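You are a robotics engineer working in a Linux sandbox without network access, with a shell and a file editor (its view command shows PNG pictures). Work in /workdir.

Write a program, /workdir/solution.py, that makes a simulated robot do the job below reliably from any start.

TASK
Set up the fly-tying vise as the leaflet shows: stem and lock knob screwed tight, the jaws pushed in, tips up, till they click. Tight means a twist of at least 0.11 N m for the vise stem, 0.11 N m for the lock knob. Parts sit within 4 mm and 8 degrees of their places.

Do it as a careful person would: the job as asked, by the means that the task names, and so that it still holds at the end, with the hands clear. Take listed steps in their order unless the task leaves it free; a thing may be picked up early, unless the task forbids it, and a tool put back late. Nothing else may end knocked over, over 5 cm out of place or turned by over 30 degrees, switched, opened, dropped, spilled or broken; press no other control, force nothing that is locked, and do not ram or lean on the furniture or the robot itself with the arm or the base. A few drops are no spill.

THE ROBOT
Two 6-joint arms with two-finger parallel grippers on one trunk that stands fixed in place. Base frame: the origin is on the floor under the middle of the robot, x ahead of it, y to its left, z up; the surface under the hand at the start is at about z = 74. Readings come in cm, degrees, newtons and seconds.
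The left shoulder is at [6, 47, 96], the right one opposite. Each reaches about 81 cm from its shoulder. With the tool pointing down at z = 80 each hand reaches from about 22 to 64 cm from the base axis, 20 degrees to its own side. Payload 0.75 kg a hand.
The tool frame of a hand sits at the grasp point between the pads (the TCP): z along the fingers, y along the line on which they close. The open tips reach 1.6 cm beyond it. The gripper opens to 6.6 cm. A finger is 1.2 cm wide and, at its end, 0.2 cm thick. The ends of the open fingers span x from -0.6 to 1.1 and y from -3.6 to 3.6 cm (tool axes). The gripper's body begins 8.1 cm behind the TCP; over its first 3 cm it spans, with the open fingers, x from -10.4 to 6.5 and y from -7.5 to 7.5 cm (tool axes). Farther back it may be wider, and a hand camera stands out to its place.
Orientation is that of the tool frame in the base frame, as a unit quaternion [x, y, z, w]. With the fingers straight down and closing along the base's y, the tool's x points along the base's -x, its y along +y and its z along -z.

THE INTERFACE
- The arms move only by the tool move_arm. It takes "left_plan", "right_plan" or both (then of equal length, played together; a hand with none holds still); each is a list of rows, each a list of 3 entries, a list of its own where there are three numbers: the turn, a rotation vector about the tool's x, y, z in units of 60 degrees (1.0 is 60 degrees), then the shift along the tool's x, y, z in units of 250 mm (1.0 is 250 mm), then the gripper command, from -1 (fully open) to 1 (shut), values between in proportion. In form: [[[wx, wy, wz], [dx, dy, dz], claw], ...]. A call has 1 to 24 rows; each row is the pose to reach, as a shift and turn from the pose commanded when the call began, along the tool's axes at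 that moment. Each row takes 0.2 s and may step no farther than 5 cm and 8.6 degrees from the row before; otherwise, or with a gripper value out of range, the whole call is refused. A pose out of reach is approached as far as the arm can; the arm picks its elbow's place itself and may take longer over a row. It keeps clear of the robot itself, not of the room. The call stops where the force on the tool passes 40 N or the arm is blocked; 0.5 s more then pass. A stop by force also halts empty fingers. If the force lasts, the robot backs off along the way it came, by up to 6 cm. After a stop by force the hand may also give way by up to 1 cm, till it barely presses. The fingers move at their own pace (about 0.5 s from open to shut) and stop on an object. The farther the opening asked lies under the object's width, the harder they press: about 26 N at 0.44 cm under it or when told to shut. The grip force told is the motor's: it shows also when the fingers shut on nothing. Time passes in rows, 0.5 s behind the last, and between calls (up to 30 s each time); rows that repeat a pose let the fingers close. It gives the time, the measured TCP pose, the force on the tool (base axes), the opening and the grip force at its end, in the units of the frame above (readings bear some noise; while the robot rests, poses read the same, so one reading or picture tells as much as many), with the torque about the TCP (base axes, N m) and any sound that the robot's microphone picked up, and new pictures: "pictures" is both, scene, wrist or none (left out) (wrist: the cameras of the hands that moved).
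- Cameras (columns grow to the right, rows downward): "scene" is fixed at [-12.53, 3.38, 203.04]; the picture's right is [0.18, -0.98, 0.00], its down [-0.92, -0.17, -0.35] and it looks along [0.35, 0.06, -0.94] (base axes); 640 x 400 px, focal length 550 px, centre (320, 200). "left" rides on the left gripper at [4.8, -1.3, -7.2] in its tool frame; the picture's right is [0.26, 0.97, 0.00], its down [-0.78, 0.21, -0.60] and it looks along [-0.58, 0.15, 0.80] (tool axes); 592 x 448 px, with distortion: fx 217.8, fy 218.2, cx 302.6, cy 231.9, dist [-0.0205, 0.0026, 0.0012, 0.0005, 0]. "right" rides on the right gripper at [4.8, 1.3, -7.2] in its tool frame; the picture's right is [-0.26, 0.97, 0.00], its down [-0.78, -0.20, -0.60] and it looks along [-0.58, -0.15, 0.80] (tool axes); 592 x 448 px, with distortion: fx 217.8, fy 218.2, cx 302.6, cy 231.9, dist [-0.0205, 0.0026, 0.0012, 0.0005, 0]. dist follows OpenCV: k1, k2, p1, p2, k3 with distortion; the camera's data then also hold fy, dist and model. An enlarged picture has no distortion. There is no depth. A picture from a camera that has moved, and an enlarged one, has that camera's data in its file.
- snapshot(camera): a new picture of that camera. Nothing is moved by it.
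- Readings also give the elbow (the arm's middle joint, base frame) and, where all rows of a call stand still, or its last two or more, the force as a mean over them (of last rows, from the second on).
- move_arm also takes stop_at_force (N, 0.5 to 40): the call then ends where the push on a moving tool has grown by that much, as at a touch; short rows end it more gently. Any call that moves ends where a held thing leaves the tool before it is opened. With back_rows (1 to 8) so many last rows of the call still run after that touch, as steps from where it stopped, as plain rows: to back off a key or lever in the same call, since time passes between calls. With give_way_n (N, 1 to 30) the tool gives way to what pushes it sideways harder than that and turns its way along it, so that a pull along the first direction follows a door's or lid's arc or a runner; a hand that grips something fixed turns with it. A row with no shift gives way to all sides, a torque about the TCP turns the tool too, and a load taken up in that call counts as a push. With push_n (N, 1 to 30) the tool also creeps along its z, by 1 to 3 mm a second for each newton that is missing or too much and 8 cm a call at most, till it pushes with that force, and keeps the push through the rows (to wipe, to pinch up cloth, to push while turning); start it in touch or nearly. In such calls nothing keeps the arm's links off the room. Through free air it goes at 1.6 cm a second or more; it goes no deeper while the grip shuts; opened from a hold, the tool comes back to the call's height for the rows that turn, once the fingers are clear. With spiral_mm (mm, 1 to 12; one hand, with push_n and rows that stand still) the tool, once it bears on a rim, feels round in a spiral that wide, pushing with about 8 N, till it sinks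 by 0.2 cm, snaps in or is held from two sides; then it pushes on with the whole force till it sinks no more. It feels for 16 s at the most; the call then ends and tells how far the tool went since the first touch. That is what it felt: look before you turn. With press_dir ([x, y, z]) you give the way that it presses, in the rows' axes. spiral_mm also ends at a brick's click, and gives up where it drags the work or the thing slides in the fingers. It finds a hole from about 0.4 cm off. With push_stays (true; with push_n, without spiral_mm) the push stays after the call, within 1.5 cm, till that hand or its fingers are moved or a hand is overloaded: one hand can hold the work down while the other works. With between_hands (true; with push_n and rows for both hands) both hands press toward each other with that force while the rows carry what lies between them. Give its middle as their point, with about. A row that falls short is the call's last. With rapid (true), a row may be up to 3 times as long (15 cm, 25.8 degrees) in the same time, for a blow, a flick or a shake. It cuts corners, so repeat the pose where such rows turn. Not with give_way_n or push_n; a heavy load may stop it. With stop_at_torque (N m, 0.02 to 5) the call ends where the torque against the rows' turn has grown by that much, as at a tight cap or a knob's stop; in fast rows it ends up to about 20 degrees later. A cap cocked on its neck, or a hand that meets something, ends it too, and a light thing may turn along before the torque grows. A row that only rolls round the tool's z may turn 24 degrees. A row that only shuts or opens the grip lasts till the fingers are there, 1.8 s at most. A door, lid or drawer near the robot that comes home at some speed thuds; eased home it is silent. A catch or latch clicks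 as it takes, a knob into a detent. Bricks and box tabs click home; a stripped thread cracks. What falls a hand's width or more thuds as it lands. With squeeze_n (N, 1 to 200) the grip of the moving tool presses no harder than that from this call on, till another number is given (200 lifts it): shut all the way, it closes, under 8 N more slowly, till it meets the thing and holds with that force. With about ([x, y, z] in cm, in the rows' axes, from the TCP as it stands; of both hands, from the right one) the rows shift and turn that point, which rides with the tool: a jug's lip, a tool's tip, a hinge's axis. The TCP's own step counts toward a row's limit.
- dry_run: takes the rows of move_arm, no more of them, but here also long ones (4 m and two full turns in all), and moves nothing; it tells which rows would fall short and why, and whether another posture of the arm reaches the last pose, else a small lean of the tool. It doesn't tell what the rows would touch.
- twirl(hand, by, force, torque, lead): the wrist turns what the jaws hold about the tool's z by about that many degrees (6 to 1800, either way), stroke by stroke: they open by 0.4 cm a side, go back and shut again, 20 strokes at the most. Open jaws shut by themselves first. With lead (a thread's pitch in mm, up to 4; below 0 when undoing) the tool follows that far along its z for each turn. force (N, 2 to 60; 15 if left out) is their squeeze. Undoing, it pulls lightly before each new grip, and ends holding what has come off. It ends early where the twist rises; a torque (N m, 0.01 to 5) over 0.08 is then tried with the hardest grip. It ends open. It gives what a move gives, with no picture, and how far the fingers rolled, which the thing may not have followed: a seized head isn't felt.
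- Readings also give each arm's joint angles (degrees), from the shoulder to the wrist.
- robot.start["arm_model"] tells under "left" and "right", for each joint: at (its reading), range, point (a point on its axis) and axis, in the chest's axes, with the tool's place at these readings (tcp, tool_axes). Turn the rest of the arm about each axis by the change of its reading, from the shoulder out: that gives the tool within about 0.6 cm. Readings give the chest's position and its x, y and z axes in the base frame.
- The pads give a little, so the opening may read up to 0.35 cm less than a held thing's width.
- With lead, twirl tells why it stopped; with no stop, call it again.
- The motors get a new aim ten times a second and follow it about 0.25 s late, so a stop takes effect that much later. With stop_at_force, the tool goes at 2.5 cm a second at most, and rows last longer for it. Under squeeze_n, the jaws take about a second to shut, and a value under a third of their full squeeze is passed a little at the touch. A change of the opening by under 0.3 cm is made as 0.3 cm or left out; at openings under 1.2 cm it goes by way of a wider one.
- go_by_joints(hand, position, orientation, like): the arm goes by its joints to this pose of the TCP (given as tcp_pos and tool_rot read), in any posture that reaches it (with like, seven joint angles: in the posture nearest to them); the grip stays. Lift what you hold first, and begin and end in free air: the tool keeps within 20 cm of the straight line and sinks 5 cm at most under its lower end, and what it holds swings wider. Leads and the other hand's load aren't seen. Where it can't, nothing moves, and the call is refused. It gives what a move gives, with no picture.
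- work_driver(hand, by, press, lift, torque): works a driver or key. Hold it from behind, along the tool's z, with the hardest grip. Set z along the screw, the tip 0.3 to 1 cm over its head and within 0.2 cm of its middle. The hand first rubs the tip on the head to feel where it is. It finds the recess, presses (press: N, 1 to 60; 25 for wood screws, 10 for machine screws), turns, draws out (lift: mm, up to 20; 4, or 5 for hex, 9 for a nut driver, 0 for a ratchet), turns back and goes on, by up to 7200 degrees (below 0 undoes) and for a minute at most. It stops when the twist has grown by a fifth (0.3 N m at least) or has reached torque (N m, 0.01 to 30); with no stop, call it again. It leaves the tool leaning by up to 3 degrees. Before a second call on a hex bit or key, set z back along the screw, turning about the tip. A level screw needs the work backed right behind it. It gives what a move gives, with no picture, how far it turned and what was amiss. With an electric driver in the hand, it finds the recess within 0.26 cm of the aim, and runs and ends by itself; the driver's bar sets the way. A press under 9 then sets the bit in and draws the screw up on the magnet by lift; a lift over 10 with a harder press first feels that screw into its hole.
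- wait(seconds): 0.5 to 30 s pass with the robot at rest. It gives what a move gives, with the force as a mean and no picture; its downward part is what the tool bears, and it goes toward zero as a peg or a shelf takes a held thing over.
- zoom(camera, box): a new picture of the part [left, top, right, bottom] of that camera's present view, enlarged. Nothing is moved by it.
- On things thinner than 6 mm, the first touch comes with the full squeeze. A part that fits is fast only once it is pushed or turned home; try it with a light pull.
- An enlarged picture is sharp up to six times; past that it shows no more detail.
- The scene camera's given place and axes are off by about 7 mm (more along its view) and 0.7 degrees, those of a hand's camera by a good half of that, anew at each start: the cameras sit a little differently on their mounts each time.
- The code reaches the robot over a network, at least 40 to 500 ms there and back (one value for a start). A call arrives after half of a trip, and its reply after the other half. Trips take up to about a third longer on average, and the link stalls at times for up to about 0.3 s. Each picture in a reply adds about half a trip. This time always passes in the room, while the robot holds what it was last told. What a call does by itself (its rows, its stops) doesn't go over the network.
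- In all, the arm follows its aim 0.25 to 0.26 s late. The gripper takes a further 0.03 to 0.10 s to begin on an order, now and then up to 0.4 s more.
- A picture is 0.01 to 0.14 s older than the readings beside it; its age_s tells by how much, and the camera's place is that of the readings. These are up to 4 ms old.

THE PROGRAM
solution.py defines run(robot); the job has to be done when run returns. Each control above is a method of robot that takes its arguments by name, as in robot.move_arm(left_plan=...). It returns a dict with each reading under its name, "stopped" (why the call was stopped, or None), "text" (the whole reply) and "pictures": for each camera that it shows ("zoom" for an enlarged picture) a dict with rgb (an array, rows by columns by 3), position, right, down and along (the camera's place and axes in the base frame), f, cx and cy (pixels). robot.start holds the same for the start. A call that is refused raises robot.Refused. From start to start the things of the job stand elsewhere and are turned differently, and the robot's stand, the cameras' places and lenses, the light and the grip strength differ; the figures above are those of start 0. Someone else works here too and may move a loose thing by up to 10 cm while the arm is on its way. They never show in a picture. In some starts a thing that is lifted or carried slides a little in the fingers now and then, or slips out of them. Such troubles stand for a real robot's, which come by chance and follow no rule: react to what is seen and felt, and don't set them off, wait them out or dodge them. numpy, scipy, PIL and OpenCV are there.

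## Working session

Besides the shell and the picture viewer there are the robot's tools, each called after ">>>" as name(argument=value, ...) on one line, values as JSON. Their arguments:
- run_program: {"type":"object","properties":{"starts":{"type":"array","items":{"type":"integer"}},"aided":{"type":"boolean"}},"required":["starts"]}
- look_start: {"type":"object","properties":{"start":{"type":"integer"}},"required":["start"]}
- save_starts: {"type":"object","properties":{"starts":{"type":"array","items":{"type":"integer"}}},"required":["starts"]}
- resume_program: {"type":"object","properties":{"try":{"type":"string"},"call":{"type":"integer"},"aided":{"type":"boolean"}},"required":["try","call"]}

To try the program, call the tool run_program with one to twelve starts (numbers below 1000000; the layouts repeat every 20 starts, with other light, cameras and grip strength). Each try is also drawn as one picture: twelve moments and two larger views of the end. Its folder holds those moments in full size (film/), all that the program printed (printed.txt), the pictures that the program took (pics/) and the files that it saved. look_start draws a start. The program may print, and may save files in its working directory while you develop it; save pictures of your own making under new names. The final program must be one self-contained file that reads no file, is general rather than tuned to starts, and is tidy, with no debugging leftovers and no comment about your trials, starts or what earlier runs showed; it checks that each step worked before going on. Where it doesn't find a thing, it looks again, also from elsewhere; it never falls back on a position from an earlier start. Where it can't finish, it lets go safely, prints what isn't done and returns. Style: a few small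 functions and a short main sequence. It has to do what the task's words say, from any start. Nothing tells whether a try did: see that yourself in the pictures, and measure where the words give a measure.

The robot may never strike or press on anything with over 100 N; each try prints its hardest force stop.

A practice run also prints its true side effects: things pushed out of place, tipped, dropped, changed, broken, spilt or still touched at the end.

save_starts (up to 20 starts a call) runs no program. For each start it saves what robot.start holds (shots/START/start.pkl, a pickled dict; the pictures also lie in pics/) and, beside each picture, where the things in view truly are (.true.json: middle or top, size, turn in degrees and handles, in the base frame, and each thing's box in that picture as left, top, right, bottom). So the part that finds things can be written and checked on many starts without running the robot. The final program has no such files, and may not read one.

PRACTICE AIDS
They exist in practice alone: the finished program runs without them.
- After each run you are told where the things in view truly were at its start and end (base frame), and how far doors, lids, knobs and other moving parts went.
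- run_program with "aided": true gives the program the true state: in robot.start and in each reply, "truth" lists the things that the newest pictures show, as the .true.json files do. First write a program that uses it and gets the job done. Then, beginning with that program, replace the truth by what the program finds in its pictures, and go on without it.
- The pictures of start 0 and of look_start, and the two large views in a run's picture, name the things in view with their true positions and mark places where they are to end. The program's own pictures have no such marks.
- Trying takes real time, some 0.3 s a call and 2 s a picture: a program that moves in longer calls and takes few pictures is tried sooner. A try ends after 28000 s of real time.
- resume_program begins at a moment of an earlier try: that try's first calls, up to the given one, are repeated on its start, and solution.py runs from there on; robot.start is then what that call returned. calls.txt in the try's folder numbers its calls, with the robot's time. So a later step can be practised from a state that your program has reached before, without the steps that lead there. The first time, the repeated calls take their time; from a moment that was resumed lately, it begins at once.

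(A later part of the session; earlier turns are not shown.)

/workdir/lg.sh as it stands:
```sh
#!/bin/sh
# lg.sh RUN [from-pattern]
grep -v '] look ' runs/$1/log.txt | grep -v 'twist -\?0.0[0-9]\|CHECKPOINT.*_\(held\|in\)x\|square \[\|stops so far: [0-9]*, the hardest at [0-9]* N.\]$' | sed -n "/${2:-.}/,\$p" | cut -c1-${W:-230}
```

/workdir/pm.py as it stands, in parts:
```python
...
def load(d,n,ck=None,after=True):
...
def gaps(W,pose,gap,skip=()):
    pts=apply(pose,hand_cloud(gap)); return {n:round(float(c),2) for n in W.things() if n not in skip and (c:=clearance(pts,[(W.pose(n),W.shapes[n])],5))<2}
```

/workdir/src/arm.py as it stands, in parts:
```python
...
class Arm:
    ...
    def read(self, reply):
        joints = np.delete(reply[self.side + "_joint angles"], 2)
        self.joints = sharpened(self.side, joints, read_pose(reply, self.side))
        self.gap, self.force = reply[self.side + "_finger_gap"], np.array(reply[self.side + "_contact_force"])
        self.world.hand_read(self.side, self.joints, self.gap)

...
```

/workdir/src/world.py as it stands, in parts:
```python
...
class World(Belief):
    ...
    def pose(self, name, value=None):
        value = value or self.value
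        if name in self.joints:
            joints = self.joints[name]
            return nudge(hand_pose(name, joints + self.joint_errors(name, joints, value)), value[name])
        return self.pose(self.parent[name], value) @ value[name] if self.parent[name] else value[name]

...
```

```bash
cd /workdir && cat src/head.py src/geo.py src/kin.py src/pic.py src/est.py exp/devlib.py pm.py; ls runs | tail -8
```

```text
"""Sets up the fly-tying vise with two soft arms, guided by models of the parts fitted to the hand cameras' pictures."""

import contextlib
import copy
import functools
import itertools

import cv2
import numpy as np
from numpy.linalg import inv, norm
from scipy.spatial import ConvexHull
from scipy.spatial.transform import Rotation


class Trouble(Exception):
    """A step did not work out."""


# ---------------------------------------------------------------- geometry (cm, degrees, 4x4 poses)

X, Y, Z = np.eye(3)


def unit(v):
    return np.asarray(v, float) / norm(v)


def frame(position, axes=np.eye(3)):
    pose = np.eye(4)
    pose[:3, :3], pose[:3, 3] = axes, position
    return pose


def shift(x=0.0, y=0.0, z=0.0):
    return frame([x, y, z])


def turn(axis, degrees):
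    return frame(np.zeros(3), Rotation.from_rotvec(unit(axis) * np.radians(degrees)).as_matrix())


def aligning(a, b):
    """The least turn that takes direction a to direction b."""
    return frame(np.zeros(3), Rotation.align_vectors([b], [a])[0].as_matrix())


def apply(pose, points):
    return np.asarray(points) @ pose[:3, :3].T + pose[:3, 3]


def nudge(pose, twist):
    """A pose shifted by twist[:3] and turned about its own origin by twist[3:] (radians)."""
    return frame(pose[:3, 3] + twist[:3], Rotation.from_rotvec(twist[3:]).as_matrix() @ pose[:3, :3])


def offset(start, goal):
    """The twist that nudges start onto goal."""
    return np.r_[goal[:3, 3] - start[:3, 3], Rotation.from_matrix(goal[:3, :3] @ start[:3, :3].T).as_rotvec()]


def distance(a, b):
    """How far apart two poses are, with ten degrees counted as a centimetre."""
    return norm(offset(a, b) * np.repeat([1, 5.7], 3))


def products(*choices):
    """All products of one pose from each list."""
    return functools.reduce(lambda a, b: (a[:, None] @ np.array(b)).reshape(-1, 4, 4), choices, np.eye(4)[None])


def heading(v):
    return np.degrees(np.arctan2(v[1], v[0]))


def angle(a, b):
    return np.degrees(np.arccos(np.clip(unit(a) @ unit(b), -1, 1)))


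def wrap(degrees, period=360.0):
    return (degrees + period / 2) % period - period / 2


def circle(radius, z, x=0.0, sides=28):
    a = np.arange(sides) * 2 * np.pi / sides
    radius *= 1 + 3.3 / sides ** 2
    return np.c_[x + radius * np.cos(a), radius * np.sin(a), np.full(sides, z)]


def square(half, z):
    return np.array([[half, half, z], [-half, half, z], [-half, -half, z], [half, -half, z]])


def drum(radius, low, high, chamfer=0.0, x=0.0):
    """The corners of an upright cylinder with chamfered rims."""
    rings = {(radius - chamfer, low), (radius, low + chamfer), (radius, high - chamfer), (radius - chamfer, high)}
    return np.vstack([circle(r, z, x) for r, z in sorted(rings)])


def rod(start, end, radius):
    axis = np.subtract(end, start)
    return apply(frame(start) @ aligning(Z, axis), np.vstack([circle(radius, z, sides=14) for z in (0, norm(axis))]))


def block(xs, ys, zs, bevel=0.0):
    """The corners of a box with bevelled edges."""
    corners = np.array(list(itertools.product(xs, ys, zs)), float)
    inward = np.sign(corners.mean(0) - corners) * bevel
    return np.unique(np.vstack([corners + inward * (1 - axis) for axis in np.eye(3)]), axis=0)


def mirrored(corners):
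    return np.vstack([corners, np.multiply(corners, [1, -1, 1])])


class Solid:
    """A convex piece. It hides things and blocks the hand; if it has a paint, its edges are sought in pictures."""

    def __init__(self, points, paint=None, creases=True):
        self.points, self.paint, self.hull = np.asarray(points, float), paint, ConvexHull(points)
        self.planes = np.unique(self.hull.equations.round(4), axis=0)
        self.centre = (self.points.min(0) + self.points.max(0)) / 2
        self.radius = norm(self.points - self.centre, axis=1).max()
        face, corner = np.divmod(np.arange(self.hull.neighbors.size), 3)
        other = self.hull.neighbors.ravel()
        normals = self.hull.equations[face, :3], self.hull.equations[other, :3]
        ends = [self.points[self.hull.simplices[face, (corner + k) % 3]] for k in (1, 2)]
        bend = (normals[0] * normals[1]).sum(1)
        real = (face < other) & (bend < 0.9999)
        self.edges = np.stack([*ends, *normals], axis=1)[real]
        self.sharp = (bend[real] < 0.85) & creases

    def mark(self, line, normal):
        """Adds a closed line drawn on one face, such as the rim of a hole."""
        normals = np.tile(normal, (len(line), 1))
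        self.edges = np.concatenate([self.edges, np.stack([line, np.roll(line, 1, 0), normals, normals], axis=1)])
        self.sharp = np.r_[self.sharp, np.ones(len(line), bool)]
        return self

    def cloud(self):
        """Points spread over the surface."""
        spacing = 0.6 if self.paint else 1.3
        n = int(2 * self.radius / spacing) + 1
        weights = np.array([(i, j, n - i - j) for i in range(n + 1) for j in range(n + 1 - i)]) / n
        points = np.vstack([self.points, *(weights @ self.points[self.hull.simplices])])
        return points[np.unique(np.round(points / spacing) @ [1, 1e3, 1e6], return_index=True)[1]]

    def gap(self, points):
        return (points @ self.planes[:, :3].T + self.planes[:, 3]).max(-1)

    def hides(self, eye, points):
        """Which of the points lie behind this solid as seen from the eye."""
        rays, middle = points - eye, self.centre - eye
        along = np.clip(rays @ middle / (rays * rays).sum(1), 0, 1)
        near = norm(rays * along[:, None] - middle, axis=1) < self.radius
        slope = rays[near] @ self.planes[:, :3].T + 1e-12
        meet = -(self.planes[:, :3] @ eye + self.planes[:, 3] + 0.015) / slope
        near[near] = np.where(slope < 0, meet, 0).max(1, initial=0) < np.where(slope > 0, meet, 1).min(1, initial=1)
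        return near


def cloud(solids):
    return np.vstack([solid.cloud for solid in solids])


def clearance(points, obstacles, most=3.0):
    """The least distance from the points to the obstacles, a list of poses with their solids."""
    for pose, solids in obstacles:
        local = apply(inv(pose), points)
        low, high = local.min(0) - most, local.max(0) + most
        for solid in solids:
            first, last = solid.hull.min_bound, solid.hull.max_bound
            if (first < high).all() and (last > low).all():
                near = local[((local > first - most) & (local < last + most)).all(1)]
                most = min(most, solid.gap(near).min(initial=most))
    return most


# ---------------------------------------------------------------- the arms' kinematics

UPPER_ARM, FOREARM, HAND, ELBOW_SET = 30.594, 30.0, 20.0, 11.31
HANDED = {"left": -1, "right": 1}
LOWEST, HIGHEST = np.array([-80, -95, 22, -172, 12, -172]), np.array([110, 66, 168, 172, 120, 172])


def spin(axis, degrees):
    """Turn matrices about the y (1) or z (2) axis for any array of angles."""
    cos, sin = np.cos(np.radians(degrees)), np.sin(np.radians(degrees))
    a, b = (axis + 1) % 3, (axis + 2) % 3
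    matrix = np.zeros(np.shape(cos) + (3, 3))
    matrix[..., axis, axis], matrix[..., a, a], matrix[..., b, b] = 1, cos, cos
    matrix[..., a, b], matrix[..., b, a] = -sin, sin
    return matrix


def shoulder(side):
    return np.array([6.0, -47.0 * HANDED[side], 96.0])


def hand_pose(side, joints):
    """The tool poses for joint angles (..., 6)."""
    q, sign = np.moveaxis(joints, -1, 0), HANDED[side]
    waist = spin(2, sign * q[0])
    upper, fore = waist @ spin(1, q[1] + ELBOW_SET), waist @ spin(1, q[1] + q[2])
    pose = np.zeros(np.shape(q[0]) + (4, 4))
    pose[..., :3, :3], pose[..., 3, 3] = fore @ spin(2, sign * q[3]) @ spin(1, q[4]) @ spin(2, sign * q[5]), 1
    pose[..., :3, 3] = shoulder(side) + UPPER_ARM * upper[..., 2] + FOREARM * fore[..., 2] + HAND * pose[..., :3, 2]
    return pose


def joint_angles(side, poses):
    """The joint angles for tool poses (..., 4, 4), with the elbow up and the wrist always bent the same way."""
    sign, out = HANDED[side], np.moveaxis(poses[..., :3, 3] - HAND * poses[..., :3, 2] - shoulder(side), -1, 0)
    span, pitch = norm(out, axis=0), np.degrees(np.arctan2(np.hypot(out[0], out[1]), out[2]))
    at_shoulder, at_wrist = [np.degrees(np.arccos(np.clip((a * a + span ** 2 - b * b) / (2 * a * span), -1, 1)))
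                             for a, b in ((UPPER_ARM, FOREARM), (FOREARM, UPPER_ARM))]
    rest = np.swapaxes(spin(2, heading(out)) @ spin(1, pitch + at_wrist), -1, -2) @ poses[..., :3, :3]
    return np.stack([sign * heading(out), pitch - at_shoulder - ELBOW_SET, at_shoulder + at_wrist + ELBOW_SET,
                     sign * heading([rest[..., 0, 2], rest[..., 1, 2]]),
                     np.degrees(np.arccos(np.clip(rest[..., 2, 2], -1, 1))),
                     sign * heading([-rest[..., 2, 0], rest[..., 2, 1]])], axis=-1)


def forearm(side, joints):
    """Frames whose z runs along the forearm."""
    return hand_pose(side, joints * (np.arange(6) < 3)) @ shift(z=-HAND - FOREARM)


def neighbours(side, joints):
    """The tool pose, and the six poses with one joint turned by a tenth of a degree."""
    return hand_pose(side, joints[..., None, :] + np.vstack([np.zeros(6), np.eye(6) * 0.1]))


def leverage(side, joints):
    """How far the hand's weight sinks for a turn of each joint, in half metres a radian."""
    poses = neighbours(side, joints)
    heights = poses[..., 2, 3] - 11 * poses[..., 2, 2]
    return (heights[..., :1] - heights[..., 1:]) / np.radians(0.1) / 50


def sharpened(side, joints, pose):
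    """Rounded joint readings, made finer by the tool pose read with them."""
    here, *others = neighbours(side, joints)
    weights = np.repeat([6, 30], 3)
    slopes = np.array([offset(here, other) * weights for other in others]) / 0.1
    return joints + np.linalg.solve(slopes @ slopes.T + np.eye(6), slopes @ (offset(here, pose) * weights))


def strain(joints):
    """How awkward postures are: it grows near the joints' limits and a straight wrist, and is endless beyond them."""
    room = np.minimum(joints - LOWEST, HIGHEST - joints)
    return np.where((room > 0).all(-1), np.exp(-np.abs(room) / 12).sum(-1), np.inf)


# ---------------------------------------------------------------- pictures

PAINTS = ["steel", "wood", "brass", "blue", "green", "black", "white", "brown"]


def colours(rgb):
    """Brightness, redness and yellowness of each pixel, on a log scale."""
    red, green, blue = np.moveaxis(np.log(cv2.GaussianBlur(rgb, (0, 0), 0.9).astype(np.float32) + 8), 2, 0)
    return np.dstack([(red + green + blue) / 3, red - green, green - blue])


def wood_colour(rgb):
    """The table top's colour in a wide view: it is the large bright and yellowish part."""
    pixels = colours(rgb).reshape(-1, 3)
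    ranked = pixels[np.argsort(pixels @ [1, 0, 3])]
    rough = np.median(ranked[int(0.8 * len(ranked)):], axis=0)
    return np.median(pixels[(np.abs(pixels - rough) < [0.35, 0.035, 0.05]).all(1)], axis=0)


def paint_map(rgb, wood):
    bright, red, yellow = np.moveaxis(colours(rgb) - wood, 2, 0)
    tests = [yellow > 0.22, (yellow < -0.5) & (red < -0.3), (red < -0.29) & (yellow > red + 0.05),
             bright < np.where(yellow < -0.3, -0.6, -0.9), (yellow < -0.14) & (red < -0.07),
             (cv2.GaussianBlur(red - yellow / 2, (0, 0), 2) > 0.04) & (bright < -0.08)]
    return np.select(tests, range(2, 8), 1)


def sample(image, pixels):
    pixels = pixels.astype(np.float32)
    layers = [cv2.remap(np.ascontiguousarray(image[..., k:k + 3]), pixels, None, cv2.INTER_LINEAR,
                        borderMode=cv2.BORDER_REPLICATE) for k in range(0, image.shape[2], 3)]
    return np.concatenate(layers, axis=-1)


class Picture:
    """An undistorted picture of a hand's camera, with its paints and edges made ready for matching."""

    def __init__(self, side, data, wood):
        self.side, self.rgb, self.paints = side, data["rgb"], paint_map(data["rgb"], wood)
        self.f, self.centre = data["f"], np.array([data["cx"], data["cy"]]) - 0.5
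        self.size, self.eye, self.hands = np.array(self.rgb.shape[1::-1]), side + " camera", {}
        tone = cv2.GaussianBlur(np.log(self.rgb.astype(np.float32) + 30), (0, 0), 0.9)
        self.slopes = np.dstack([cv2.Scharr(tone, -1, dx, 1 - dx, scale=1 / 32) for dx in (1, 0)])
        self.distances = self.edge_distances()

    def edge_distances(self):
        """For each of twelve directions, the distance of every pixel from an edge that faces that way."""
        gx, gy = np.split(self.slopes, 2, axis=2)
        xx, yy, xy = (gx * gx).mean(2), (gy * gy).mean(2), (gx * gy).mean(2)
        facing, strength = np.arctan2(2 * xy, xx - yy) / 2, np.sqrt(np.hypot(xx - yy, 2 * xy)) * 4000
        ridges = cv2.Canny(*[(strength * f(facing)).astype(np.int16) for f in (np.cos, np.sin)], 50, 90, L2gradient=True)
        apart = [np.abs(wrap(np.degrees(facing) - 15 * k, 180)) for k in range(12)]
        return np.array([cv2.distanceTransform(np.uint8((ridges == 0) | (a > 19)), cv2.DIST_L2, 3) for a in apart])

    def pixels(self, seen):
        return self.centre + self.f * seen[..., :2] / np.maximum(seen[..., 2:], 0.1)

    def ray(self, pixel):
        return np.r_[(pixel - self.centre) / self.f, 1]

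    def inside(self, pixels, margin=3):
        return ((pixels > margin) & (pixels < self.size - 1 - margin)).all(-1)

    def cells(self, pixels):
        return tuple(np.clip(pixels[..., k] + 0.5, 0, self.size[k] - 1).astype(int) for k in (1, 0))

    def misfit(self, pixels, normals, paints, slack):
        """How badly outline points fit: by the distance to an edge and by the paint on either side of them."""
        way = np.round(np.degrees(np.arctan2(normals[:, 1], normals[:, 0])) / 15).astype(int) % 12
        cost = np.minimum(self.distances[(way, *self.cells(pixels))] / (slack + 1.3), 1)
        inner, outer = [self.paints[self.cells(pixels + (k * (slack + 1) * normals.T).T)] == paints for k in (-1, 1)]
        cost += (0.35 - 0.7 * inner + 0.35 * outer) * (paints > 0)
        return np.where(self.inside(pixels, 0), cost, 0.7)

    def crossings(self, pixels, normals, reach):
        """Offsets and weights of the edges that a short line across each outline point meets."""
        steps, tangents = np.arange(-reach - 1, reach + 2), normals[:, ::-1] * [-1, 1]
        lines = pixels[:, None] + steps[:, None] * normals[:, None]
        slopes = sum(sample(self.slopes, lines + k * tangents[:, None]) for k in (-1.5, 0, 1.5)) / 3
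        across, along = [norm(slopes[..., :3] * d[:, :1, None] + slopes[..., 3:] * d[:, 1:, None], axis=2)
                         for d in (normals, tangents)]
        before, here, after = across[:, :-2], across[:, 1:-1], across[:, 2:]
        clear = np.maximum(here - 2 * along[:, 1:-1], 0) * (here > before) * (here >= after)
        places = steps[1:-1] + np.clip((after - before) / (2 * (2 * here - before - after) + 1e-9), -1, 1)
        return places, clear ** 2 / (clear ** 2 + 0.025 ** 2) * (0.4 + 0.6 * here / (here.max(1, keepdims=True) + 1e-9))


# ---------------------------------------------------------------- fitting outlines to pictures

def hidden(points, blockers):
    covered = np.zeros(len(points), bool)
    for pose, solids in blockers:
        back = inv(pose)
        local = apply(back, points)
        for solid in solids:
            covered |= solid.hides(back[:3, 3], local)
    return covered


class Outline:
    """Points on the visible edges of a thing (camera frame), with their outward normals and the paint inside."""

    def __init__(self, picture, seen_as, solids, blockers, count):
        solids = [solid for solid in solids if solid.paint]
        edges, sharp = np.concatenate([s.edges for s in solids]), np.concatenate([s.sharp for s in solids])
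        owner = np.repeat(np.arange(len(solids)), [len(s.edges) for s in solids])
        facing = (edges[:, 2:] * (inv(seen_as)[:3, 3] - edges[:, :1])).sum(2) > 0
        ends, rim = apply(seen_as, edges[:, :2]), facing[:, 0] != facing[:, 1]
        runs = np.diff(picture.pixels(ends), axis=1)[:, 0]
        lengths = norm(runs, axis=1) * (rim | facing[:, 0] & sharp) * (ends[..., 2] > 1).all(1) + 1e-9
        marks = np.arange(1, lengths.sum(), np.clip(lengths.sum() / count, 2.5, 8))
        edge = np.searchsorted(np.cumsum(lengths), marks)
        back = (np.cumsum(lengths)[edge] - marks) / lengths[edge]
        self.points = ends[edge, 1] + back[:, None] * (ends[edge, 0] - ends[edge, 1])
        self.picture, self.origin, self.pixels = picture, seen_as[:3, 3], picture.pixels(self.points)
        normals = runs[edge, ::-1] * [-1, 1] / lengths[edge, None]
        middles = picture.pixels(apply(seen_as, [s.centre for s in solids]))[owner[edge]]
        self.normals = normals * np.sign(((self.pixels - middles) * normals).sum(1) + 1e-9)[:, None]
        self.paints = np.array([PAINTS.index(s.paint) for s in solids])[owner[edge]] * rim[edge]
        self.groups, self.scales = 2 * owner[edge] + rim[edge], picture.f / self.points[:, 2]
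        self.keep(~hidden(self.points, [(seen_as, solids)]))
        whole = len(self.points)
        self.keep(picture.inside(self.pixels))
        self.keep(~hidden(self.points, blockers))
        self.shown = len(self.points) / max(whole, 1)

    def keep(self, which):
        for name in "points", "pixels", "normals", "paints", "groups", "scales":
            setattr(self, name, getattr(self, name)[which])
        return self

    def thinned(self, count):
        return copy.copy(self).keep(slice(None, None, len(self.points) // count + 1))

    def slopes(self):
        """How the pixels move with a twist of the thing in the camera frame."""
        by_shift = np.zeros((len(self.points), 2, 3))
        by_shift[:, :, :2], by_shift[:, :, 2] = np.eye(2), -self.points[:, :2] / self.points[:, 2:]
        by_shift *= self.scales[:, None, None]
        return np.concatenate([by_shift, np.cross((self.points - self.origin)[:, None], by_shift)], axis=2)

    def misfit(self, pixels, slack):
        return self.picture.misfit(pixels, self.normals, self.paints, np.hypot(slack, 0.03 * self.scales)).mean(-1)


def search(outline, slope, rng):
    """The step, in standard deviations, that lays an outline best on the picture."""
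    slopes = outline.slopes() @ slope
    across = np.einsum("ni,nij->nj", outline.normals, slopes)
    swing, ways = [a[:6] for a in np.linalg.svd(across / np.sqrt(len(across)), full_matrices=False)[1:]]
    best, slack = np.zeros((1, 6)), max(swing[0], 1.6)
    for count in (3000, 1500, 1000, 800, 800, 800):
        spread = np.minimum(slack / (swing + 1e-9), 1) * (1.3 if len(best) == 1 else 0.8)
        tries = np.vstack([best, best[rng.integers(len(best), size=count)] + rng.normal(size=(count, 6)) * spread])
        slack = max(slack * 0.45, 1.2)
        cost = outline.misfit(outline.pixels + np.moveaxis(slopes @ ways.T @ tries.T, 2, 0), slack)
        best = tries[np.argsort(cost + 0.005 * (tries ** 2).sum(1))[:count // 40]]
        if slack == 1.2 and count < 1500:
            break
    return best[0] @ ways


def refine(outline, slope, so_far, reach):
    """Fits an outline to the edges near it. Gives a further step and the covariance then left."""
    noise, size = np.hypot(0.45, 0.015 * outline.scales), len(so_far)
    ways = np.c_[outline.normals, np.full(len(noise), 1.5)] * 0.7 * noise[:, None]
    flaws = [ways * (outline.groups == group)[:, None] for group in set(outline.groups)]
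    rows = np.hstack([np.einsum("ni,nij->nj", outline.normals, outline.slopes()) @ slope, *flaws])
    places, weights = outline.picture.crossings(outline.pixels, outline.normals, reach)
    worth, step = min(1, 50 / len(rows)), np.zeros(rows.shape[1])
    so_far = np.r_[so_far, step[size:]]
    for blur in np.linspace(reach / 3, 0, 6).tolist() + [0, 0]:
        match = weights * np.exp(-0.5 * ((places - (rows @ step)[:, None]) / (1.3 * noise[:, None] + blur)) ** 2)
        trust = match.sum(1) / (match.sum(1) + 0.15)
        weighted = rows.T * (worth * trust / noise ** 2)
        information = weighted @ rows + np.eye(len(step))
        step = np.linalg.solve(information, weighted @ ((match * places).sum(1) / (match.sum(1) + 1e-12)) - so_far)
    return step[:size], inv(information)[:size, :size]
import pickle, time, sys, os
np.set_printoptions(precision=2, suppress=True, linewidth=200)
T0=time.time(); CALLS=[0]; LAST={}
def log(*a): 
    with open('log.txt','a') as f: print('[%d %.0fs]'%(CALLS[0],LAST.get('time_s',0)),*a,file=f)
class Logged:
    def __init__(self,robot): self._r=robot; self.start=robot.start; self.Refused=robot.Refused; LAST.update(robot.start)
    def __getattr__(self,name):
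        def call(**k):
            CALLS[0]+=1
            r=getattr(self._r,name)(**k); LAST.update(r); TRUE.update(truth(*NAMES.values()))
            if name not in('zoom',):
                known=('time_s','left_','right_','chest')
                extra=[l for l in r['text'].split('\n') if not l.startswith(known) and 'joints allow' not in l and 'stops so far' not in l and not l.startswith('truth')]
                if r.get('stopped'): log('   stop at',{h:r[h+'_joint angles'] for h in HANDED},{h:r[h+'_contact_force'] for h in HANDED})
                if r.get('stopped') or extra: log('   !',name,r.get('stopped'),extra)
            return r
        return call
NAMES={'vise pedestal':'pedestal','vise stem board':'stem board','vise jaws board':'jaws board','leaflet':'leaflet','clippings dish':'dish','spacer sleeve':'sleeve','bobbin cradle':'cradle','rotary head':'head','vise stem':'stem','lock knob':'knob','vise jaws':'jaws'}
def truth(*names):
    T=LAST.get('truth') or []
    if isinstance(T,dict): T=T.get('things',[])
    return {NAMES.get(t['name']):(t['centre'],t.get('yaw'),t.get('tilt')) for t in T if NAMES.get(t['name']) in names}
def draw(W,pic,k=1.5):
    im=cv2.resize(pic.rgb,None,fx=k,fy=k,interpolation=cv2.INTER_CUBIC)
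    for n in W.things():
        if any(s.paint for s in W.shapes[n]):
            for u in W.outline(pic,n).pixels: cv2.circle(im,tuple(int(x) for x in np.round((u+0.5)*k-0.5)),1,(255,0,0),-1)
    return im
_look,_picture,_fit=Arm.look,Arm.picture,World.fit; FITS={}; PIC=[None]
def picture(self,points):
    PIC[0]=_picture(self,points); return PIC[0]
def fit(self,picture,name,worst=0.45):
    r=_fit(self,picture,name,worst)
    if r is not None: FITS[name]=FITS.get(name,'')+' %.2f'%r
    return r
def state(W): return dict(W.__dict__,shapes=None)
def look(self,name,*spots,**k):
    FITS.clear(); W=self.world; before=inv(self.pose)@W.pose(name); keep=copy.deepcopy(state(W)); r=_look(self,name,*spots,**k); p=PIC[0]
    log('look',self.side,name,' |'.join(k+v for k,v in FITS.items()),'moved',offset(before,inv(self.pose)@W.pose(name))*np.repeat([1,57.3],3))
    cv2.imwrite('L%03d_%s_%s.jpg'%(CALLS[0],self.side[0],name),draw(W,p)[...,::-1])
    pickle.dump((keep,state(W),{a.side:a.gap for a in (self,self.other)},self.side,self.wood,dict(rgb=p.rgb,f=p.f,cx=p.centre[0]+.5,cy=p.centre[1]+.5)),open('L%03d.pkl'%CALLS[0],'wb'))
    return r
Arm.look,Arm.picture,World.fit=look,picture,fit
def checkpoint(arms,tag):
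    log('CHECKPOINT',tag)
    pickle.dump((CALLS[0],state(arms[0].world),[{k:v for k,v in a.__dict__.items() if k not in('robot','world','other','latest')} for a in arms]),open('ck_%s.pkl'%tag,'wb'))
def restore(robot,path):
    CALLS[0],w,aa=pickle.load(open(path,'rb')); W=World(); W.__dict__.update(w,shapes=dict(SHAPES)); arms=[Arm.__new__(Arm) for _ in aa]
    for a,d,o in zip(arms,aa,arms[::-1]): a.__dict__.update(d,robot=robot,world=W,other=o); W.hand_read(a.side,a.joints,a.gap)
    return arms
def setup(robot):
    W=World(); arms=[Arm(robot,W,s) for s in HANDED]; arms[0].other,arms[1].other=arms[::-1]
    return arms
def err(a,b): return offset(a,b)*np.repeat([1,57.3],3)
def rel(W,n,p='pedestal'): return err(np.eye(4),inv(W.pose(p))@W.pose(n))

TRUE={}
def true_rel(*names):
    """truth of parts in the true pedestal frame (centre, yaw, tilt)"""
    if 'pedestal' not in TRUE: return ''
    c,yaw,_=TRUE['pedestal']; P=frame([c[0],c[1],74])@turn(Z,yaw+PYAW)@shift(-4); out=' TRUE ped (%.1f %.1f %.1f; %s)'%(*c,yaw)
    for n in names:
        if n in TRUE and n!='pedestal': out+=' %s %s yaw %s tilt %s'%(n,apply(inv(P),TRUE[n][0]),None if TRUE[n][1] is None else round(wrap(TRUE[n][1]-yaw-PYAW)),TRUE[n][2])
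    return out
PYAW=180
REC=[]; _play=Arm.play
def play(self,commands):
    r=_play(self,commands)
    if not r['stopped']: REC.append((self.side,self.aim.copy(),self.joints.copy(),r[self.side+'_contact_force'],r[self.side+'_wrist_torque']))
    return r
Arm.play=play
def dump(): pickle.dump(REC,open('rec.pkl','wb'))
exec(open('/workdir/dev1.py').read())
def log(*a): print(*a)
def truth(*a): return ''
def err(a,b): return offset(a,b)*np.repeat([1,57.3],3)
def load(d,n,ck=None,after=True):
    ck=ck or sorted(glob.glob(d+'/ck_*.pkl'))[0]
    CALLS,w,aa=pickle.load(open(ck,'rb'))
    keep,w2,gaps,side,wood,pic=pickle.load(open(d+'/L%03d.pkl'%n,'rb'))
    W=World(); W.__dict__.update(w2 if after else keep,shapes=dict(SHAPES)); arms=[Arm.__new__(Arm) for _ in aa]
    for a,dd,o in zip(arms,aa,arms[::-1]):
        a.__dict__.update(dd,robot=None,world=W,other=o); a.joints=W.joints[a.side]; a.gap=gaps[a.side]; W.hand_read(a.side,a.joints,a.gap)
    arms.sort(key=lambda a:a.side)
    return W,arms,Picture(side,pic,wood)
def gaps(W,pose,gap,skip=()):
    pts=apply(pose,hand_cloud(gap)); return {n:round(float(c),2) for n in W.things() if n not in skip and (c:=clearance(pts,[(W.pose(n),W.shapes[n])],5))<2}
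037_start13
037_start18
037_start7
037_start9
038_start1
038_start2
038_start3
038_start5
```

```bash
cd /workdir && W=260 ./lg.sh 038_start3 | grep -v 'CHECKPOINT\|guide \|press \|turn ' | grep -n -i 'cradle\|TROUBLE\|plan\|!\|grip' | cut -c1-330 | head -70; ls runs/038_start3 | head -30
```

```text
8:[18 21s] discover cradle [0.68, -0.28, -0.07, -0.0, -0.5, -0.03] ('table', array([40.98, 27.04, 74.8 ,  0.72,  7.09, -0.54])) {'cradle': ([46.1, 26.3, 76.5], 179.0, 8)}
12:[20 39s] plan stem left 1.82 [-0.13  0.22  8.97] tilt 50
13:[28 54s] grip stem 1.13 [6.85 0.01 6.05]
17:[105 185s] tight stem False True [ 0.01 -0.01  1.8   0.01  0.11  4.88]  TRUE ped (43.2 12.0 75.4; 68.0) stem [-0.09 -0.03 10.6 ] yaw 5 tilt 0 head [25.39 -0.09  1.9 ] yaw -159 tilt 90 dish [-18.79 -14.06   1.8 ] yaw 30 tilt 0 cradle [-10.35  -2.67   2.5 ] yaw 
18:[105 185s] plan dish left 1.78 [-0.89  0.24  1.72] tilt -42
19:[113 204s] grip dish 2.06 [-0.42  0.13  1.68]
22:[136 248s] plan sleeve left 1.08 [-0.63  0.17  6.15] tilt 58
23:[144 267s] grip sleeve 1.68 [4.87 0.32 3.84]
27:[170 316s] plan cradle left 0.78 [0.01 0.01 1.92] tilt 12
28:[175 332s] TROUBLE the cradle is not where it was
29:[186 348s] discover cradle [0.62, 0.49, 0.0, -0.07, -0.29, -0.33, -0.34, -0.24, -0.25, -0.37] ('table', array([40.69, 24.74, 75.16, 89.56,  8.2 ,  9.08])) {'cradle': ([46.1, 23.4, 75.1], -169.0, 90)}
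30:[186 348s] TROUBLE there is no way to take the cradle
31:[196 386s] discover cradle [0.68, 0.4, -0.06, -0.1, 0.1, -0.03, -0.29, -0.29, -0.36, -0.37] ('table', array([40.56, 24.56, 75.21, 90.37,  8.81,  8.9 ])) {'cradle': ([46.1, 23.4, 75.1], -169.0, 90)}
32:[196 386s] TROUBLE there is no way to take the cradle
33:[206 423s] discover cradle [0.76, 0.44, -0.04, -0.11, 0.0, -0.03, -0.31, -0.38, -0.31, -0.39] ('table', array([40.62, 24.56, 75.18, 88.89,  8.55,  8.77])) {'cradle': ([46.1, 23.4, 75.1], -169.0, 90)}
34:[206 423s] TROUBLE there is no way to take the cradle
35:[216 460s] discover cradle [0.6, 0.36, -0.04, -0.15, 0.16, -0.07, -0.3, -0.31, -0.31, -0.4] ('table', array([40.6 , 24.55, 75.17, 91.06,  8.5 ,  9.02])) {'cradle': ([46.1, 23.4, 75.1], -169.0, 90)}
36:[216 460s] TROUBLE there is no way to take the cradle
37:[226 497s] discover cradle [0.78, 0.22, 0.36, -0.07, -0.11, -0.04, -0.27, -0.33, -0.3, -0.31] ('table', array([40.69, 24.58, 75.29, 90.69,  8.54,  8.77])) {'cradle': ([46.1, 23.4, 75.1], -169.0, 90)}
38:[226 497s] TROUBLE there is no way to take the cradle
39:[229 525s] END  TRUE ped (43.2 12.0 75.4; 68.0) stem [-0.09 -0.03 10.6 ] yaw 5 tilt 0 dish [ 3.68 -0.02  5.6 ] yaw -180 tilt 0 sleeve [0.01 0.   9.9 ] yaw -56 tilt 0 cradle [-7.66 -1.58  1.1 ] yaw -57 tilt 90 head [25.36 -0.    1.9 ] yaw -159 tilt 90 knob [34.
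L020.pkl
L020_r_stem.jpg
L024.pkl
L024_l_stem.jpg
L026.pkl
L026_l_stem.jpg
L030.pkl
L030_l_stem.jpg
L034.pkl
L034_r_stem.jpg
L036.pkl
L036_r_stem.jpg
L037.pkl
L037_l_stem.jpg
L039.pkl
L039_r_stem.jpg
L040.pkl
L040_l_stem.jpg
L042.pkl
L042_r_stem.jpg
L043.pkl
L043_l_stem.jpg
L049.pkl
L049_r_stem.jpg
L053.pkl
L053_l_stem.jpg
L056.pkl
L056_l_stem.jpg
L101.pkl
L101_l_pedestal.jpg
```

```bash
cd /workdir && grep -n 'TRUE' runs/038_start3/log.txt | grep -o '^[0-9]*:\[[0-9]* \|cradle \[[^]]*\] yaw [-0-9]* tilt [0-9]*' | paste -sd' ' | cut -c1-1500; sed -n '/^\[105 /,/^\[176 /p' runs/038_start3/log.txt | cut -c1-250; ls runs/038_start3/film runs/038_start3/*.png; cat runs/038_start3/printed.txt | head -30
```

```text
29:[43  35:[57  54:[105  cradle [-10.35  -2.67   2.5 ] yaw -69 tilt 8 69:[126  78:[136  93:[158  102:[166  105:[170  126:[229  cradle [-7.66 -1.58  1.1 ] yaw -57 tilt 90
[105 185s] look right stem stem 0.33 0.28 moved [-0.   -0.03 -0.12 -0.16 -0.05 -0.1 ]
[105 185s] tight stem False True [ 0.01 -0.01  1.8   0.01  0.11  4.88]  TRUE ped (43.2 12.0 75.4; 68.0) stem [-0.09 -0.03 10.6 ] yaw 5 tilt 0 head [25.39 -0.09  1.9 ] yaw -159 tilt 90 dish [-18.79 -14.06   1.8 ] yaw 30 tilt 0 cradle [-10.35  -2.67   
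[105 185s] CHECKPOINT stem_4
[105 185s] CHECKPOINT dish_1
[105 185s] plan dish left 1.78 [-0.89  0.24  1.72] tilt -42
[109 198s] look left dish dish 0.07 |jaws board 0.17 |jaws 0.26 moved [-0.27  0.19 -0.5   0.53 -1.76  0.55]
[111 200s] look left dish dish 0.03 |jaws board -0.17 |jaws 0.22 moved [-0.05  0.12 -0.07 -0.02 -0.12 -0.02]
[113 204s] grip dish 2.06 [-0.42  0.13  1.68]
[115 205s] look left dish dish 0.01 |jaws board -0.14 |jaws 0.19 moved [-0.06 -0.01 -0.05 -0.95 -0.28  0.75]
[115 205s] CHECKPOINT dish_2
[119 218s] look right dish dish 0.16 0.13 |stem 0.33 0.27 |jaws board 0.48 |jaws 0.57 |cradle 0.80 moved [ 0.57  0.57 -0.51 -0.56  0.51 -0.84]
[120 218s] look left dish dish 0.07 |stem 0.39 0.33 0.41 |pedestal 0.07 |stem board 0.65 moved [-0.01  0.   -0.01 -0.   -0.05  0.05]
[122 222s] look right dish dish 0.26 0.19 |stem 0.28 0.28 moved [-0.   -0.01 -0.56  0.1  -0.23  0.37]
[123 222s] look left dish dish 0.12 |stem 0.23 0.27 moved [ 0.01 -0.    0.07  0.18  0.66  0.05]
[125 227s] look right dish dish 0.27 0.16 |stem 0.23 0.21 moved [-0.01  0.03  0.17  0.   -0.25 -0.01]
[126 227s] look left dish dish 0.09 |stem 0.24 0.24 moved [ 0.03 -0.01  0.06  0.17  0.29  0.11]
[126 227s] peck dish [-0.17 -0.16 13.88 -0.79  0.29 -0.17] sunk 0.92 trim [0. 0. 0.] [-2.0, 0.4, 0.0]  TRUE ped (43.2 12.0 75.4; 68.0) dish [ 3.41 -0.13 19.3 ] yaw -180 tilt 1
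[126 227s] CHECKPOINT dish_in
[127 232s] guide dish [ 0.13  0.04 13.03 -0.12 -0.09 -0.11] [-0.4 -0.4  1. ]
[128 234s] guide dish [ 0.12  0.03 12.18  0.01 -0.06 -0.17] [-1.3  0.2  0.6]
[129 236s] guide dish [ 0.25  0.01 11.32 -0.11 -0.18 -0.14] [-1.4  0.1  0.9]
[130 238s] guide dish [ 0.24  0.   10.36  0.04 -0.09 -0.17] [ 0.  -0.9  1.4]
[131 243s] guide dish [ 0.32 -0.05  4.   -0.28 -0.3  -0.2 ] [ 0.5 -0.6  1.3]
[135 248s] look right dish dish 0.07 |pedestal -0.12 |jaws board 0.36 |jaws 0.69 |cradle 0.92 |stem 0.23 moved [ 3.21  0.2   1.75  0.75 -2.76 -0.58]
[136 248s] look left dish dish 0.04 |pedestal -0.06 |sleeve 0.14 |stem 0.20 moved [-0.1   0.07  0.25  0.03  0.3  -0.26]
[136 248s] laid dish [-0.01 -0.    0.01 -0.36  2.34 -0.4 ]  TRUE ped (43.2 12.0 75.4; 68.0) dish [ 3.68 -0.02  5.5 ] yaw -180 tilt 2
[136 248s] CHECKPOINT dish_3
[136 248s] CHECKPOINT sleeve_1
[136 248s] plan sleeve left 1.08 [-0.63  0.17  6.15] tilt 58
[140 261s] look left sleeve sleeve -0.06 |pedestal 0.51 |stem board 0.87 moved [ 0.03 -0.01 -0.56  0.15 -0.53  0.16]
[142 263s] look left sleeve sleeve -0.04 |pedestal 0.32 |stem board 0.64 moved [-0.08  0.17  0.29  0.01 -0.44  0.07]
[144 267s] grip sleeve 1.68 [4.87 0.32 3.84]
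[146 268s] look left sleeve sleeve -0.08 |stem board 0.26 moved [ 0.16  0.05  0.15 -0.49 -0.71  0.7 ]
[146 268s] CHECKPOINT sleeve_2
[150 282s] look right sleeve sleeve 0.37 0.37 0.48 |stem 0.26 0.27 |cradle 0.98 moved [ 0.12 -0.03 -0.56 -0.32 -0.77  0.89]
[151 282s] look left sleeve sleeve -0.02 |stem board 0.22 |head 0.15 |knob 0.12 moved [ 0.01 -0.02  0.01 -0.1   0.08 -0.32]
[153 285s] look right sleeve sleeve -0.11 |stem 0.37 0.31 moved [-0.02 -0.02 -0.33  0.09  0.06  0.09]
[154 285s] look left sleeve sleeve -0.03 |stem 0.40 0.30 moved [ 0.01 -0.02  0.    0.   -0.13 -0.24]
[157 293s] look right sleeve sleeve -0.27 |stem 0.19 0.15 moved [ 0.05  0.01 -0.02  0.01  0.21  0.  ]
[158 293s] look left sleeve sleeve -0.06 |stem 0.25 0.22 moved [ 0.01 -0.01  0.01  0.07  0.08 -0.09]
[158 293s] peck sleeve [-0.18 -0.14 11.75 -0.62  0.71 -0.42] sunk 1.05 trim [0. 0. 0.] [0.9, -1.3, 1.4]  TRUE ped (43.2 12.0 75.4; 68.0) sleeve [-0.18 -0.07 21.5 ] yaw -56 tilt 1
[158 293s] CHECKPOINT sleeve_in
[159 297s] guide sleeve [ 0.11 -0.03 10.61 -0.36  0.21 -0.06] [ 0.4 -0.1  0.5]
[160 299s] guide sleeve [ 0.17 -0.12  9.47 -0.38  0.07  0.06] [ 0.5 -0.5 -0.2]
[161 302s] guide sleeve [ 0.19 -0.11  8.38 -0.24  0.13 -0.06] [ 1.3 -0.2  0. ]
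[162 307s] guide sleeve [ 0.26 -0.25  1.23 -0.26 -0.1  -0.21] [ 1.  -0.5  1.1]
[163 309s] guide sleeve [ 0.39 -0.24  0.1  -0.39 -0.76  0.01] [-2.4  2.3  7. ]
[165 311s] look right sleeve sleeve -0.14 |pedestal 0.15 0.11 |jaws board 0.18 |dish 0.39 |cradle 0.71 |stem 0.46 moved [ 0.12 -0.05 -0.5  -0.61  0.07 -0.06]
[166 311s] look left sleeve sleeve -0.14 |pedestal -0.28 |stem board 0.52 |head 0.31 |dish 0.18 |knob 0.14 |stem 0.36 moved [-0.24  0.02  0.09 -0.41 -0.43 -0.46]
[166 311s] lay sleeve [ 0.01  0.01 -0.08 -0.68 -0.51 -0.16] [-1.8, 1.6, 7.3]  TRUE ped (43.2 12.0 75.4; 68.0) sleeve [0.01 0.   9.9 ] yaw -56 tilt 1
[169 316s] look right sleeve sleeve -0.09 |pedestal 0.15 0.12 |jaws board 0.17 |dish 0.29 |cradle 0.72 |stem 0.43 moved [ 0.05 -0.02 -0.11  0.4  -1.45  0.12]
[170 316s] look left sleeve sleeve -0.07 |pedestal -0.14 |stem board 0.51 |head 0.21 |dish 0.25 |knob 0.24 |stem 0.25 moved [-0.08  0.14  0.18  0.33 -0.64 -0.36]
[170 316s] laid sleeve [ 0.02 -0.01 -0.02 -0.02 -0.26  0.4 ]  TRUE ped (43.2 12.0 75.4; 68.0) sleeve [0.01 0.   9.9 ] yaw -56 tilt 0
[170 316s] CHECKPOINT sleeve_3
[170 316s] CHECKPOINT cradle_1
[170 316s] plan cradle left 0.78 [0.01 0.01 1.92] tilt 12
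[175 332s] look left cradle cradle 0.99 0.95 0.95 |jaws board 0.04 |jaws 0.46 moved [ 0.03  0.08 -0.01 -0.14 -0.05  0.14]
[175 332s] TROUBLE the cradle is not where it was
[186 348s] discover cradle [0.62, 0.49, 0.0, -0.07, -0.29, -0.33, -0.34, -0.24, -0.25, -0.37] ('table', array([40.69, 24.74, 75.16, 89.56,  8.2 ,  9.08])) {'cradle': ([46.1, 23.4, 75.1], -169.0, 90)}
[186 348s] CHECKPOINT cradle_3
[186 348s] TROUBLE there is no way to take the cradle
[196 386s] discover cradle [0.68, 0.4, -0.06, -0.1, 0.1, -0.03, -0.29, -0.29, -0.36, -0.37] ('table', array([40.56, 24.56, 75.21, 90.37,  8.81,  8.9 ])) {'cradle': ([46.1, 23.4, 75.1], -169.0, 90)}
[196 386s] CHECKPOINT cradle_5
[196 386s] TROUBLE there is no way to take the cradle
[206 423s] discover cradle [0.76, 0.44, -0.04, -0.11, 0.0, -0.03, -0.31, -0.38, -0.31, -0.39] ('table', array([40.62, 24.56, 75.18, 88.89,  8.55,  8.77])) {'cradle': ([46.1, 23.4, 75.1], -169.0, 90)}
[206 423s] CHECKPOINT cradle_7
[206 423s] TROUBLE there is no way to take the cradle
[216 460s] discover cradle [0.6, 0.36, -0.04, -0.15, 0.16, -0.07, -0.3, -0.31, -0.31, -0.4] ('table', array([40.6 , 24.55, 75.17, 91.06,  8.5 ,  9.02])) {'cradle': ([46.1, 23.4, 75.1], -169.0, 90)}
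[216 460s] CHECKPOINT cradle_9
[216 460s] TROUBLE there is no way to take the cradle
[226 497s] discover cradle [0.78, 0.22, 0.36, -0.07, -0.11, -0.04, -0.27, -0.33, -0.3, -0.31] ('table', array([40.69, 24.58, 75.29, 90.69,  8.54,  8.77])) {'cradle': ([46.1, 23.4, 75.1], -169.0, 90)}
[226 497s] CHECKPOINT cradle_11
[226 497s] TROUBLE there is no way to take the cradle
[229 525s] END  TRUE ped (43.2 12.0 75.4; 68.0) stem [-0.09 -0.03 10.6 ] yaw 5 tilt 0 dish [ 3.68 -0.02  5.6 ] yaw -180 tilt 0 sleeve [0.01 0.   9.9 ] yaw -56 tilt 0 cradle [-7.66 -1.58  1.1 ] yaw -57 tilt 90 head [25.36 -0.    1.9 ] yaw -159 tilt 90
runs/038_start3/film.png

runs/038_start3/film:
00_0s.png
01_39s.png
02_61s.png
03_85s.png
04_109s.png
05_131s.png
06_170s.png
07_204s.png
08_261s.png
09_325s.png
10_407s.png
11_525s.png
TROUBLE the cradle is not where it was
TROUBLE there is no way to take the cradle
TROUBLE there is no way to take the cradle
TROUBLE there is no way to take the cradle
TROUBLE there is no way to take the cradle
TROUBLE there is no way to take the cradle
Stopped: there is no way to take the cradle. Not done: cradle, head, knob, jaws.
wall 590 cpu 152
```

```bash
cd /workdir && ls runs/038_start3/L1[01]*.jpg; python3 sheet.py s1.jpg 3 0.55 runs/038_start3/film/06_170s.png runs/038_start3/film/07_204s.png runs/038_start3/film/08_261s.png runs/038_start3/L109_l_dish.jpg runs/038_start3/L115_l_dish.jpg runs/038_start3/L119_r_dish.jpg; cat sheet.py
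```

```text
runs/038_start3/L101_l_pedestal.jpg
runs/038_start3/L104_r_pedestal.jpg
runs/038_start3/L105_r_stem.jpg
runs/038_start3/L109_l_dish.jpg
runs/038_start3/L111_l_dish.jpg
runs/038_start3/L115_l_dish.jpg
runs/038_start3/L119_r_dish.jpg
import sys,glob
from PIL import Image, ImageDraw
def sheet(fs,out,cols=3,scale=1.0):
    ims=[Image.open(f).convert('RGB') for f in fs]
    w=int(max(i.width for i in ims)*scale); h=int(max(i.height for i in ims)*scale)
    rows=(len(ims)+cols-1)//cols
    S=Image.new('RGB',(w*min(cols,len(ims)),h*rows))
    for k,(i,f) in enumerate(zip(ims,fs)):
        i=i.resize((int(i.width*scale),int(i.height*scale)),Image.LANCZOS)
        ImageDraw.Draw(i).text((3,3),f.split('/')[-1],fill=(255,0,255))
        S.paste(i,((k%cols)*w,(k//cols)*h))
    S.save(out)
if __name__=='__main__':
    sheet(sys.argv[4:],sys.argv[1],int(sys.argv[2]),float(sys.argv[3]))
```

View /workdir/s1.jpg

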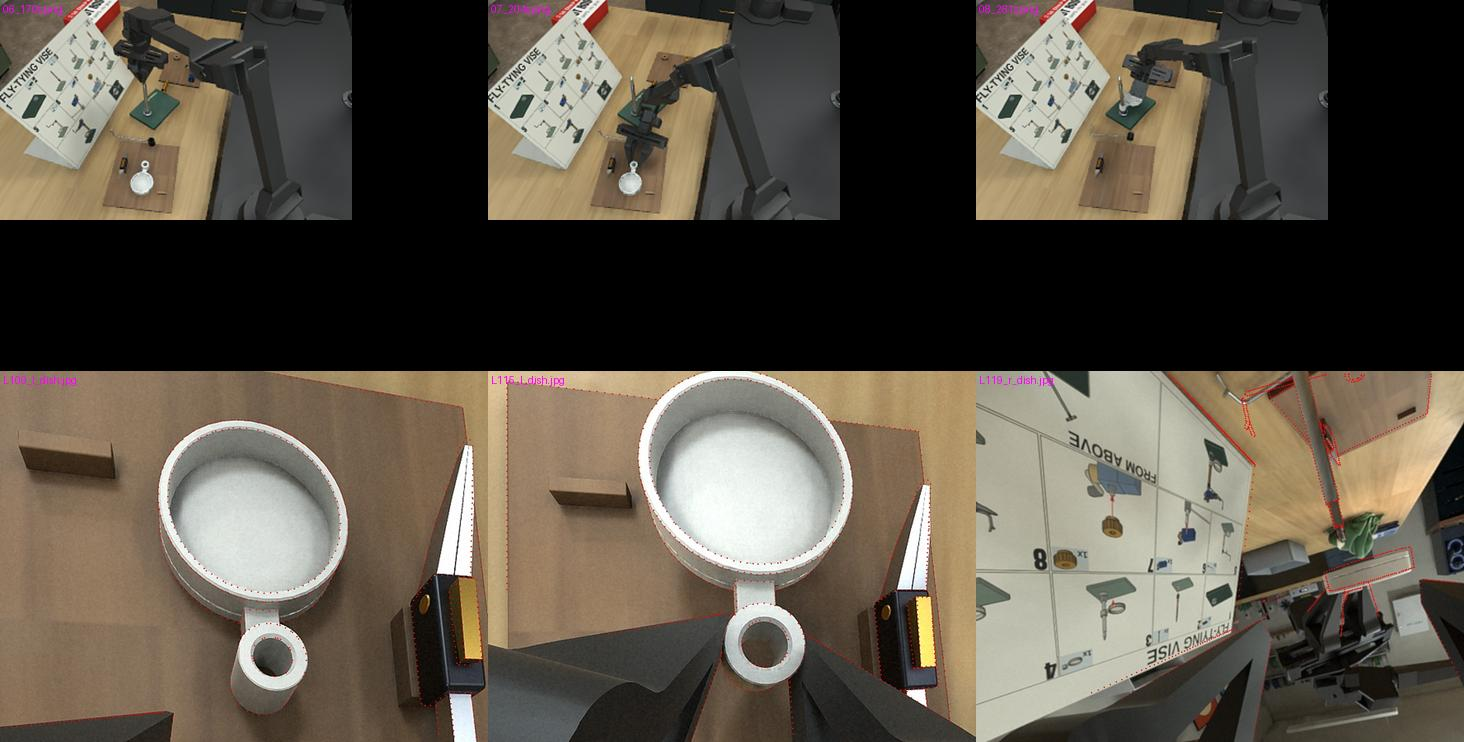

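```bash
cd /workdir && python3 -c "
from PIL import Image
fs=['06_170s','07_204s','08_261s']
S=Image.new('RGB',(1500,600))
for k,f in enumerate(fs):
    im=Image.open('runs/038_start3/film/%s.png'%f); print(im.size)
    S.paste(im.crop((170,190,345,400)).resize((500,600),Image.LANCZOS),(500*k,0))
S.save('s1.jpg')
"; cat > t_b.py <<'E'
exec(open('/workdir/pm.py').read())
for n in (109,111,115):
    W,arms,p=load('runs/038_start3',n)
    a=arms[0]
    print(n,a.pose[:3,3],a.pose[:3,2],gaps(W,a.pose,a.gap), W.pose('cradle')[:3,3])
E
export OMP_NUM_THREADS=1 OPENBLAS_NUM_THREADS=1; timeout 100 python3 t_b.py
```

```text
(640, 400)
(640, 400)
(640, 400)
109 [39.37 29.57 81.48] [ 0.1   0.68 -0.72] {'stem': 1.91, 'left': -0.5} [40.84 26.89 74.95]
111 [39.68 32.51 78.79] [ 0.08  0.68 -0.73] {'dish': 1.35, 'left': -0.5} [40.82 26.88 74.93]
115 [39.96 34.51 79.58] [ 0.08  0.67 -0.74] {'dish': -0.04, 'left': -0.5} [40.81 26.87 74.93]
```

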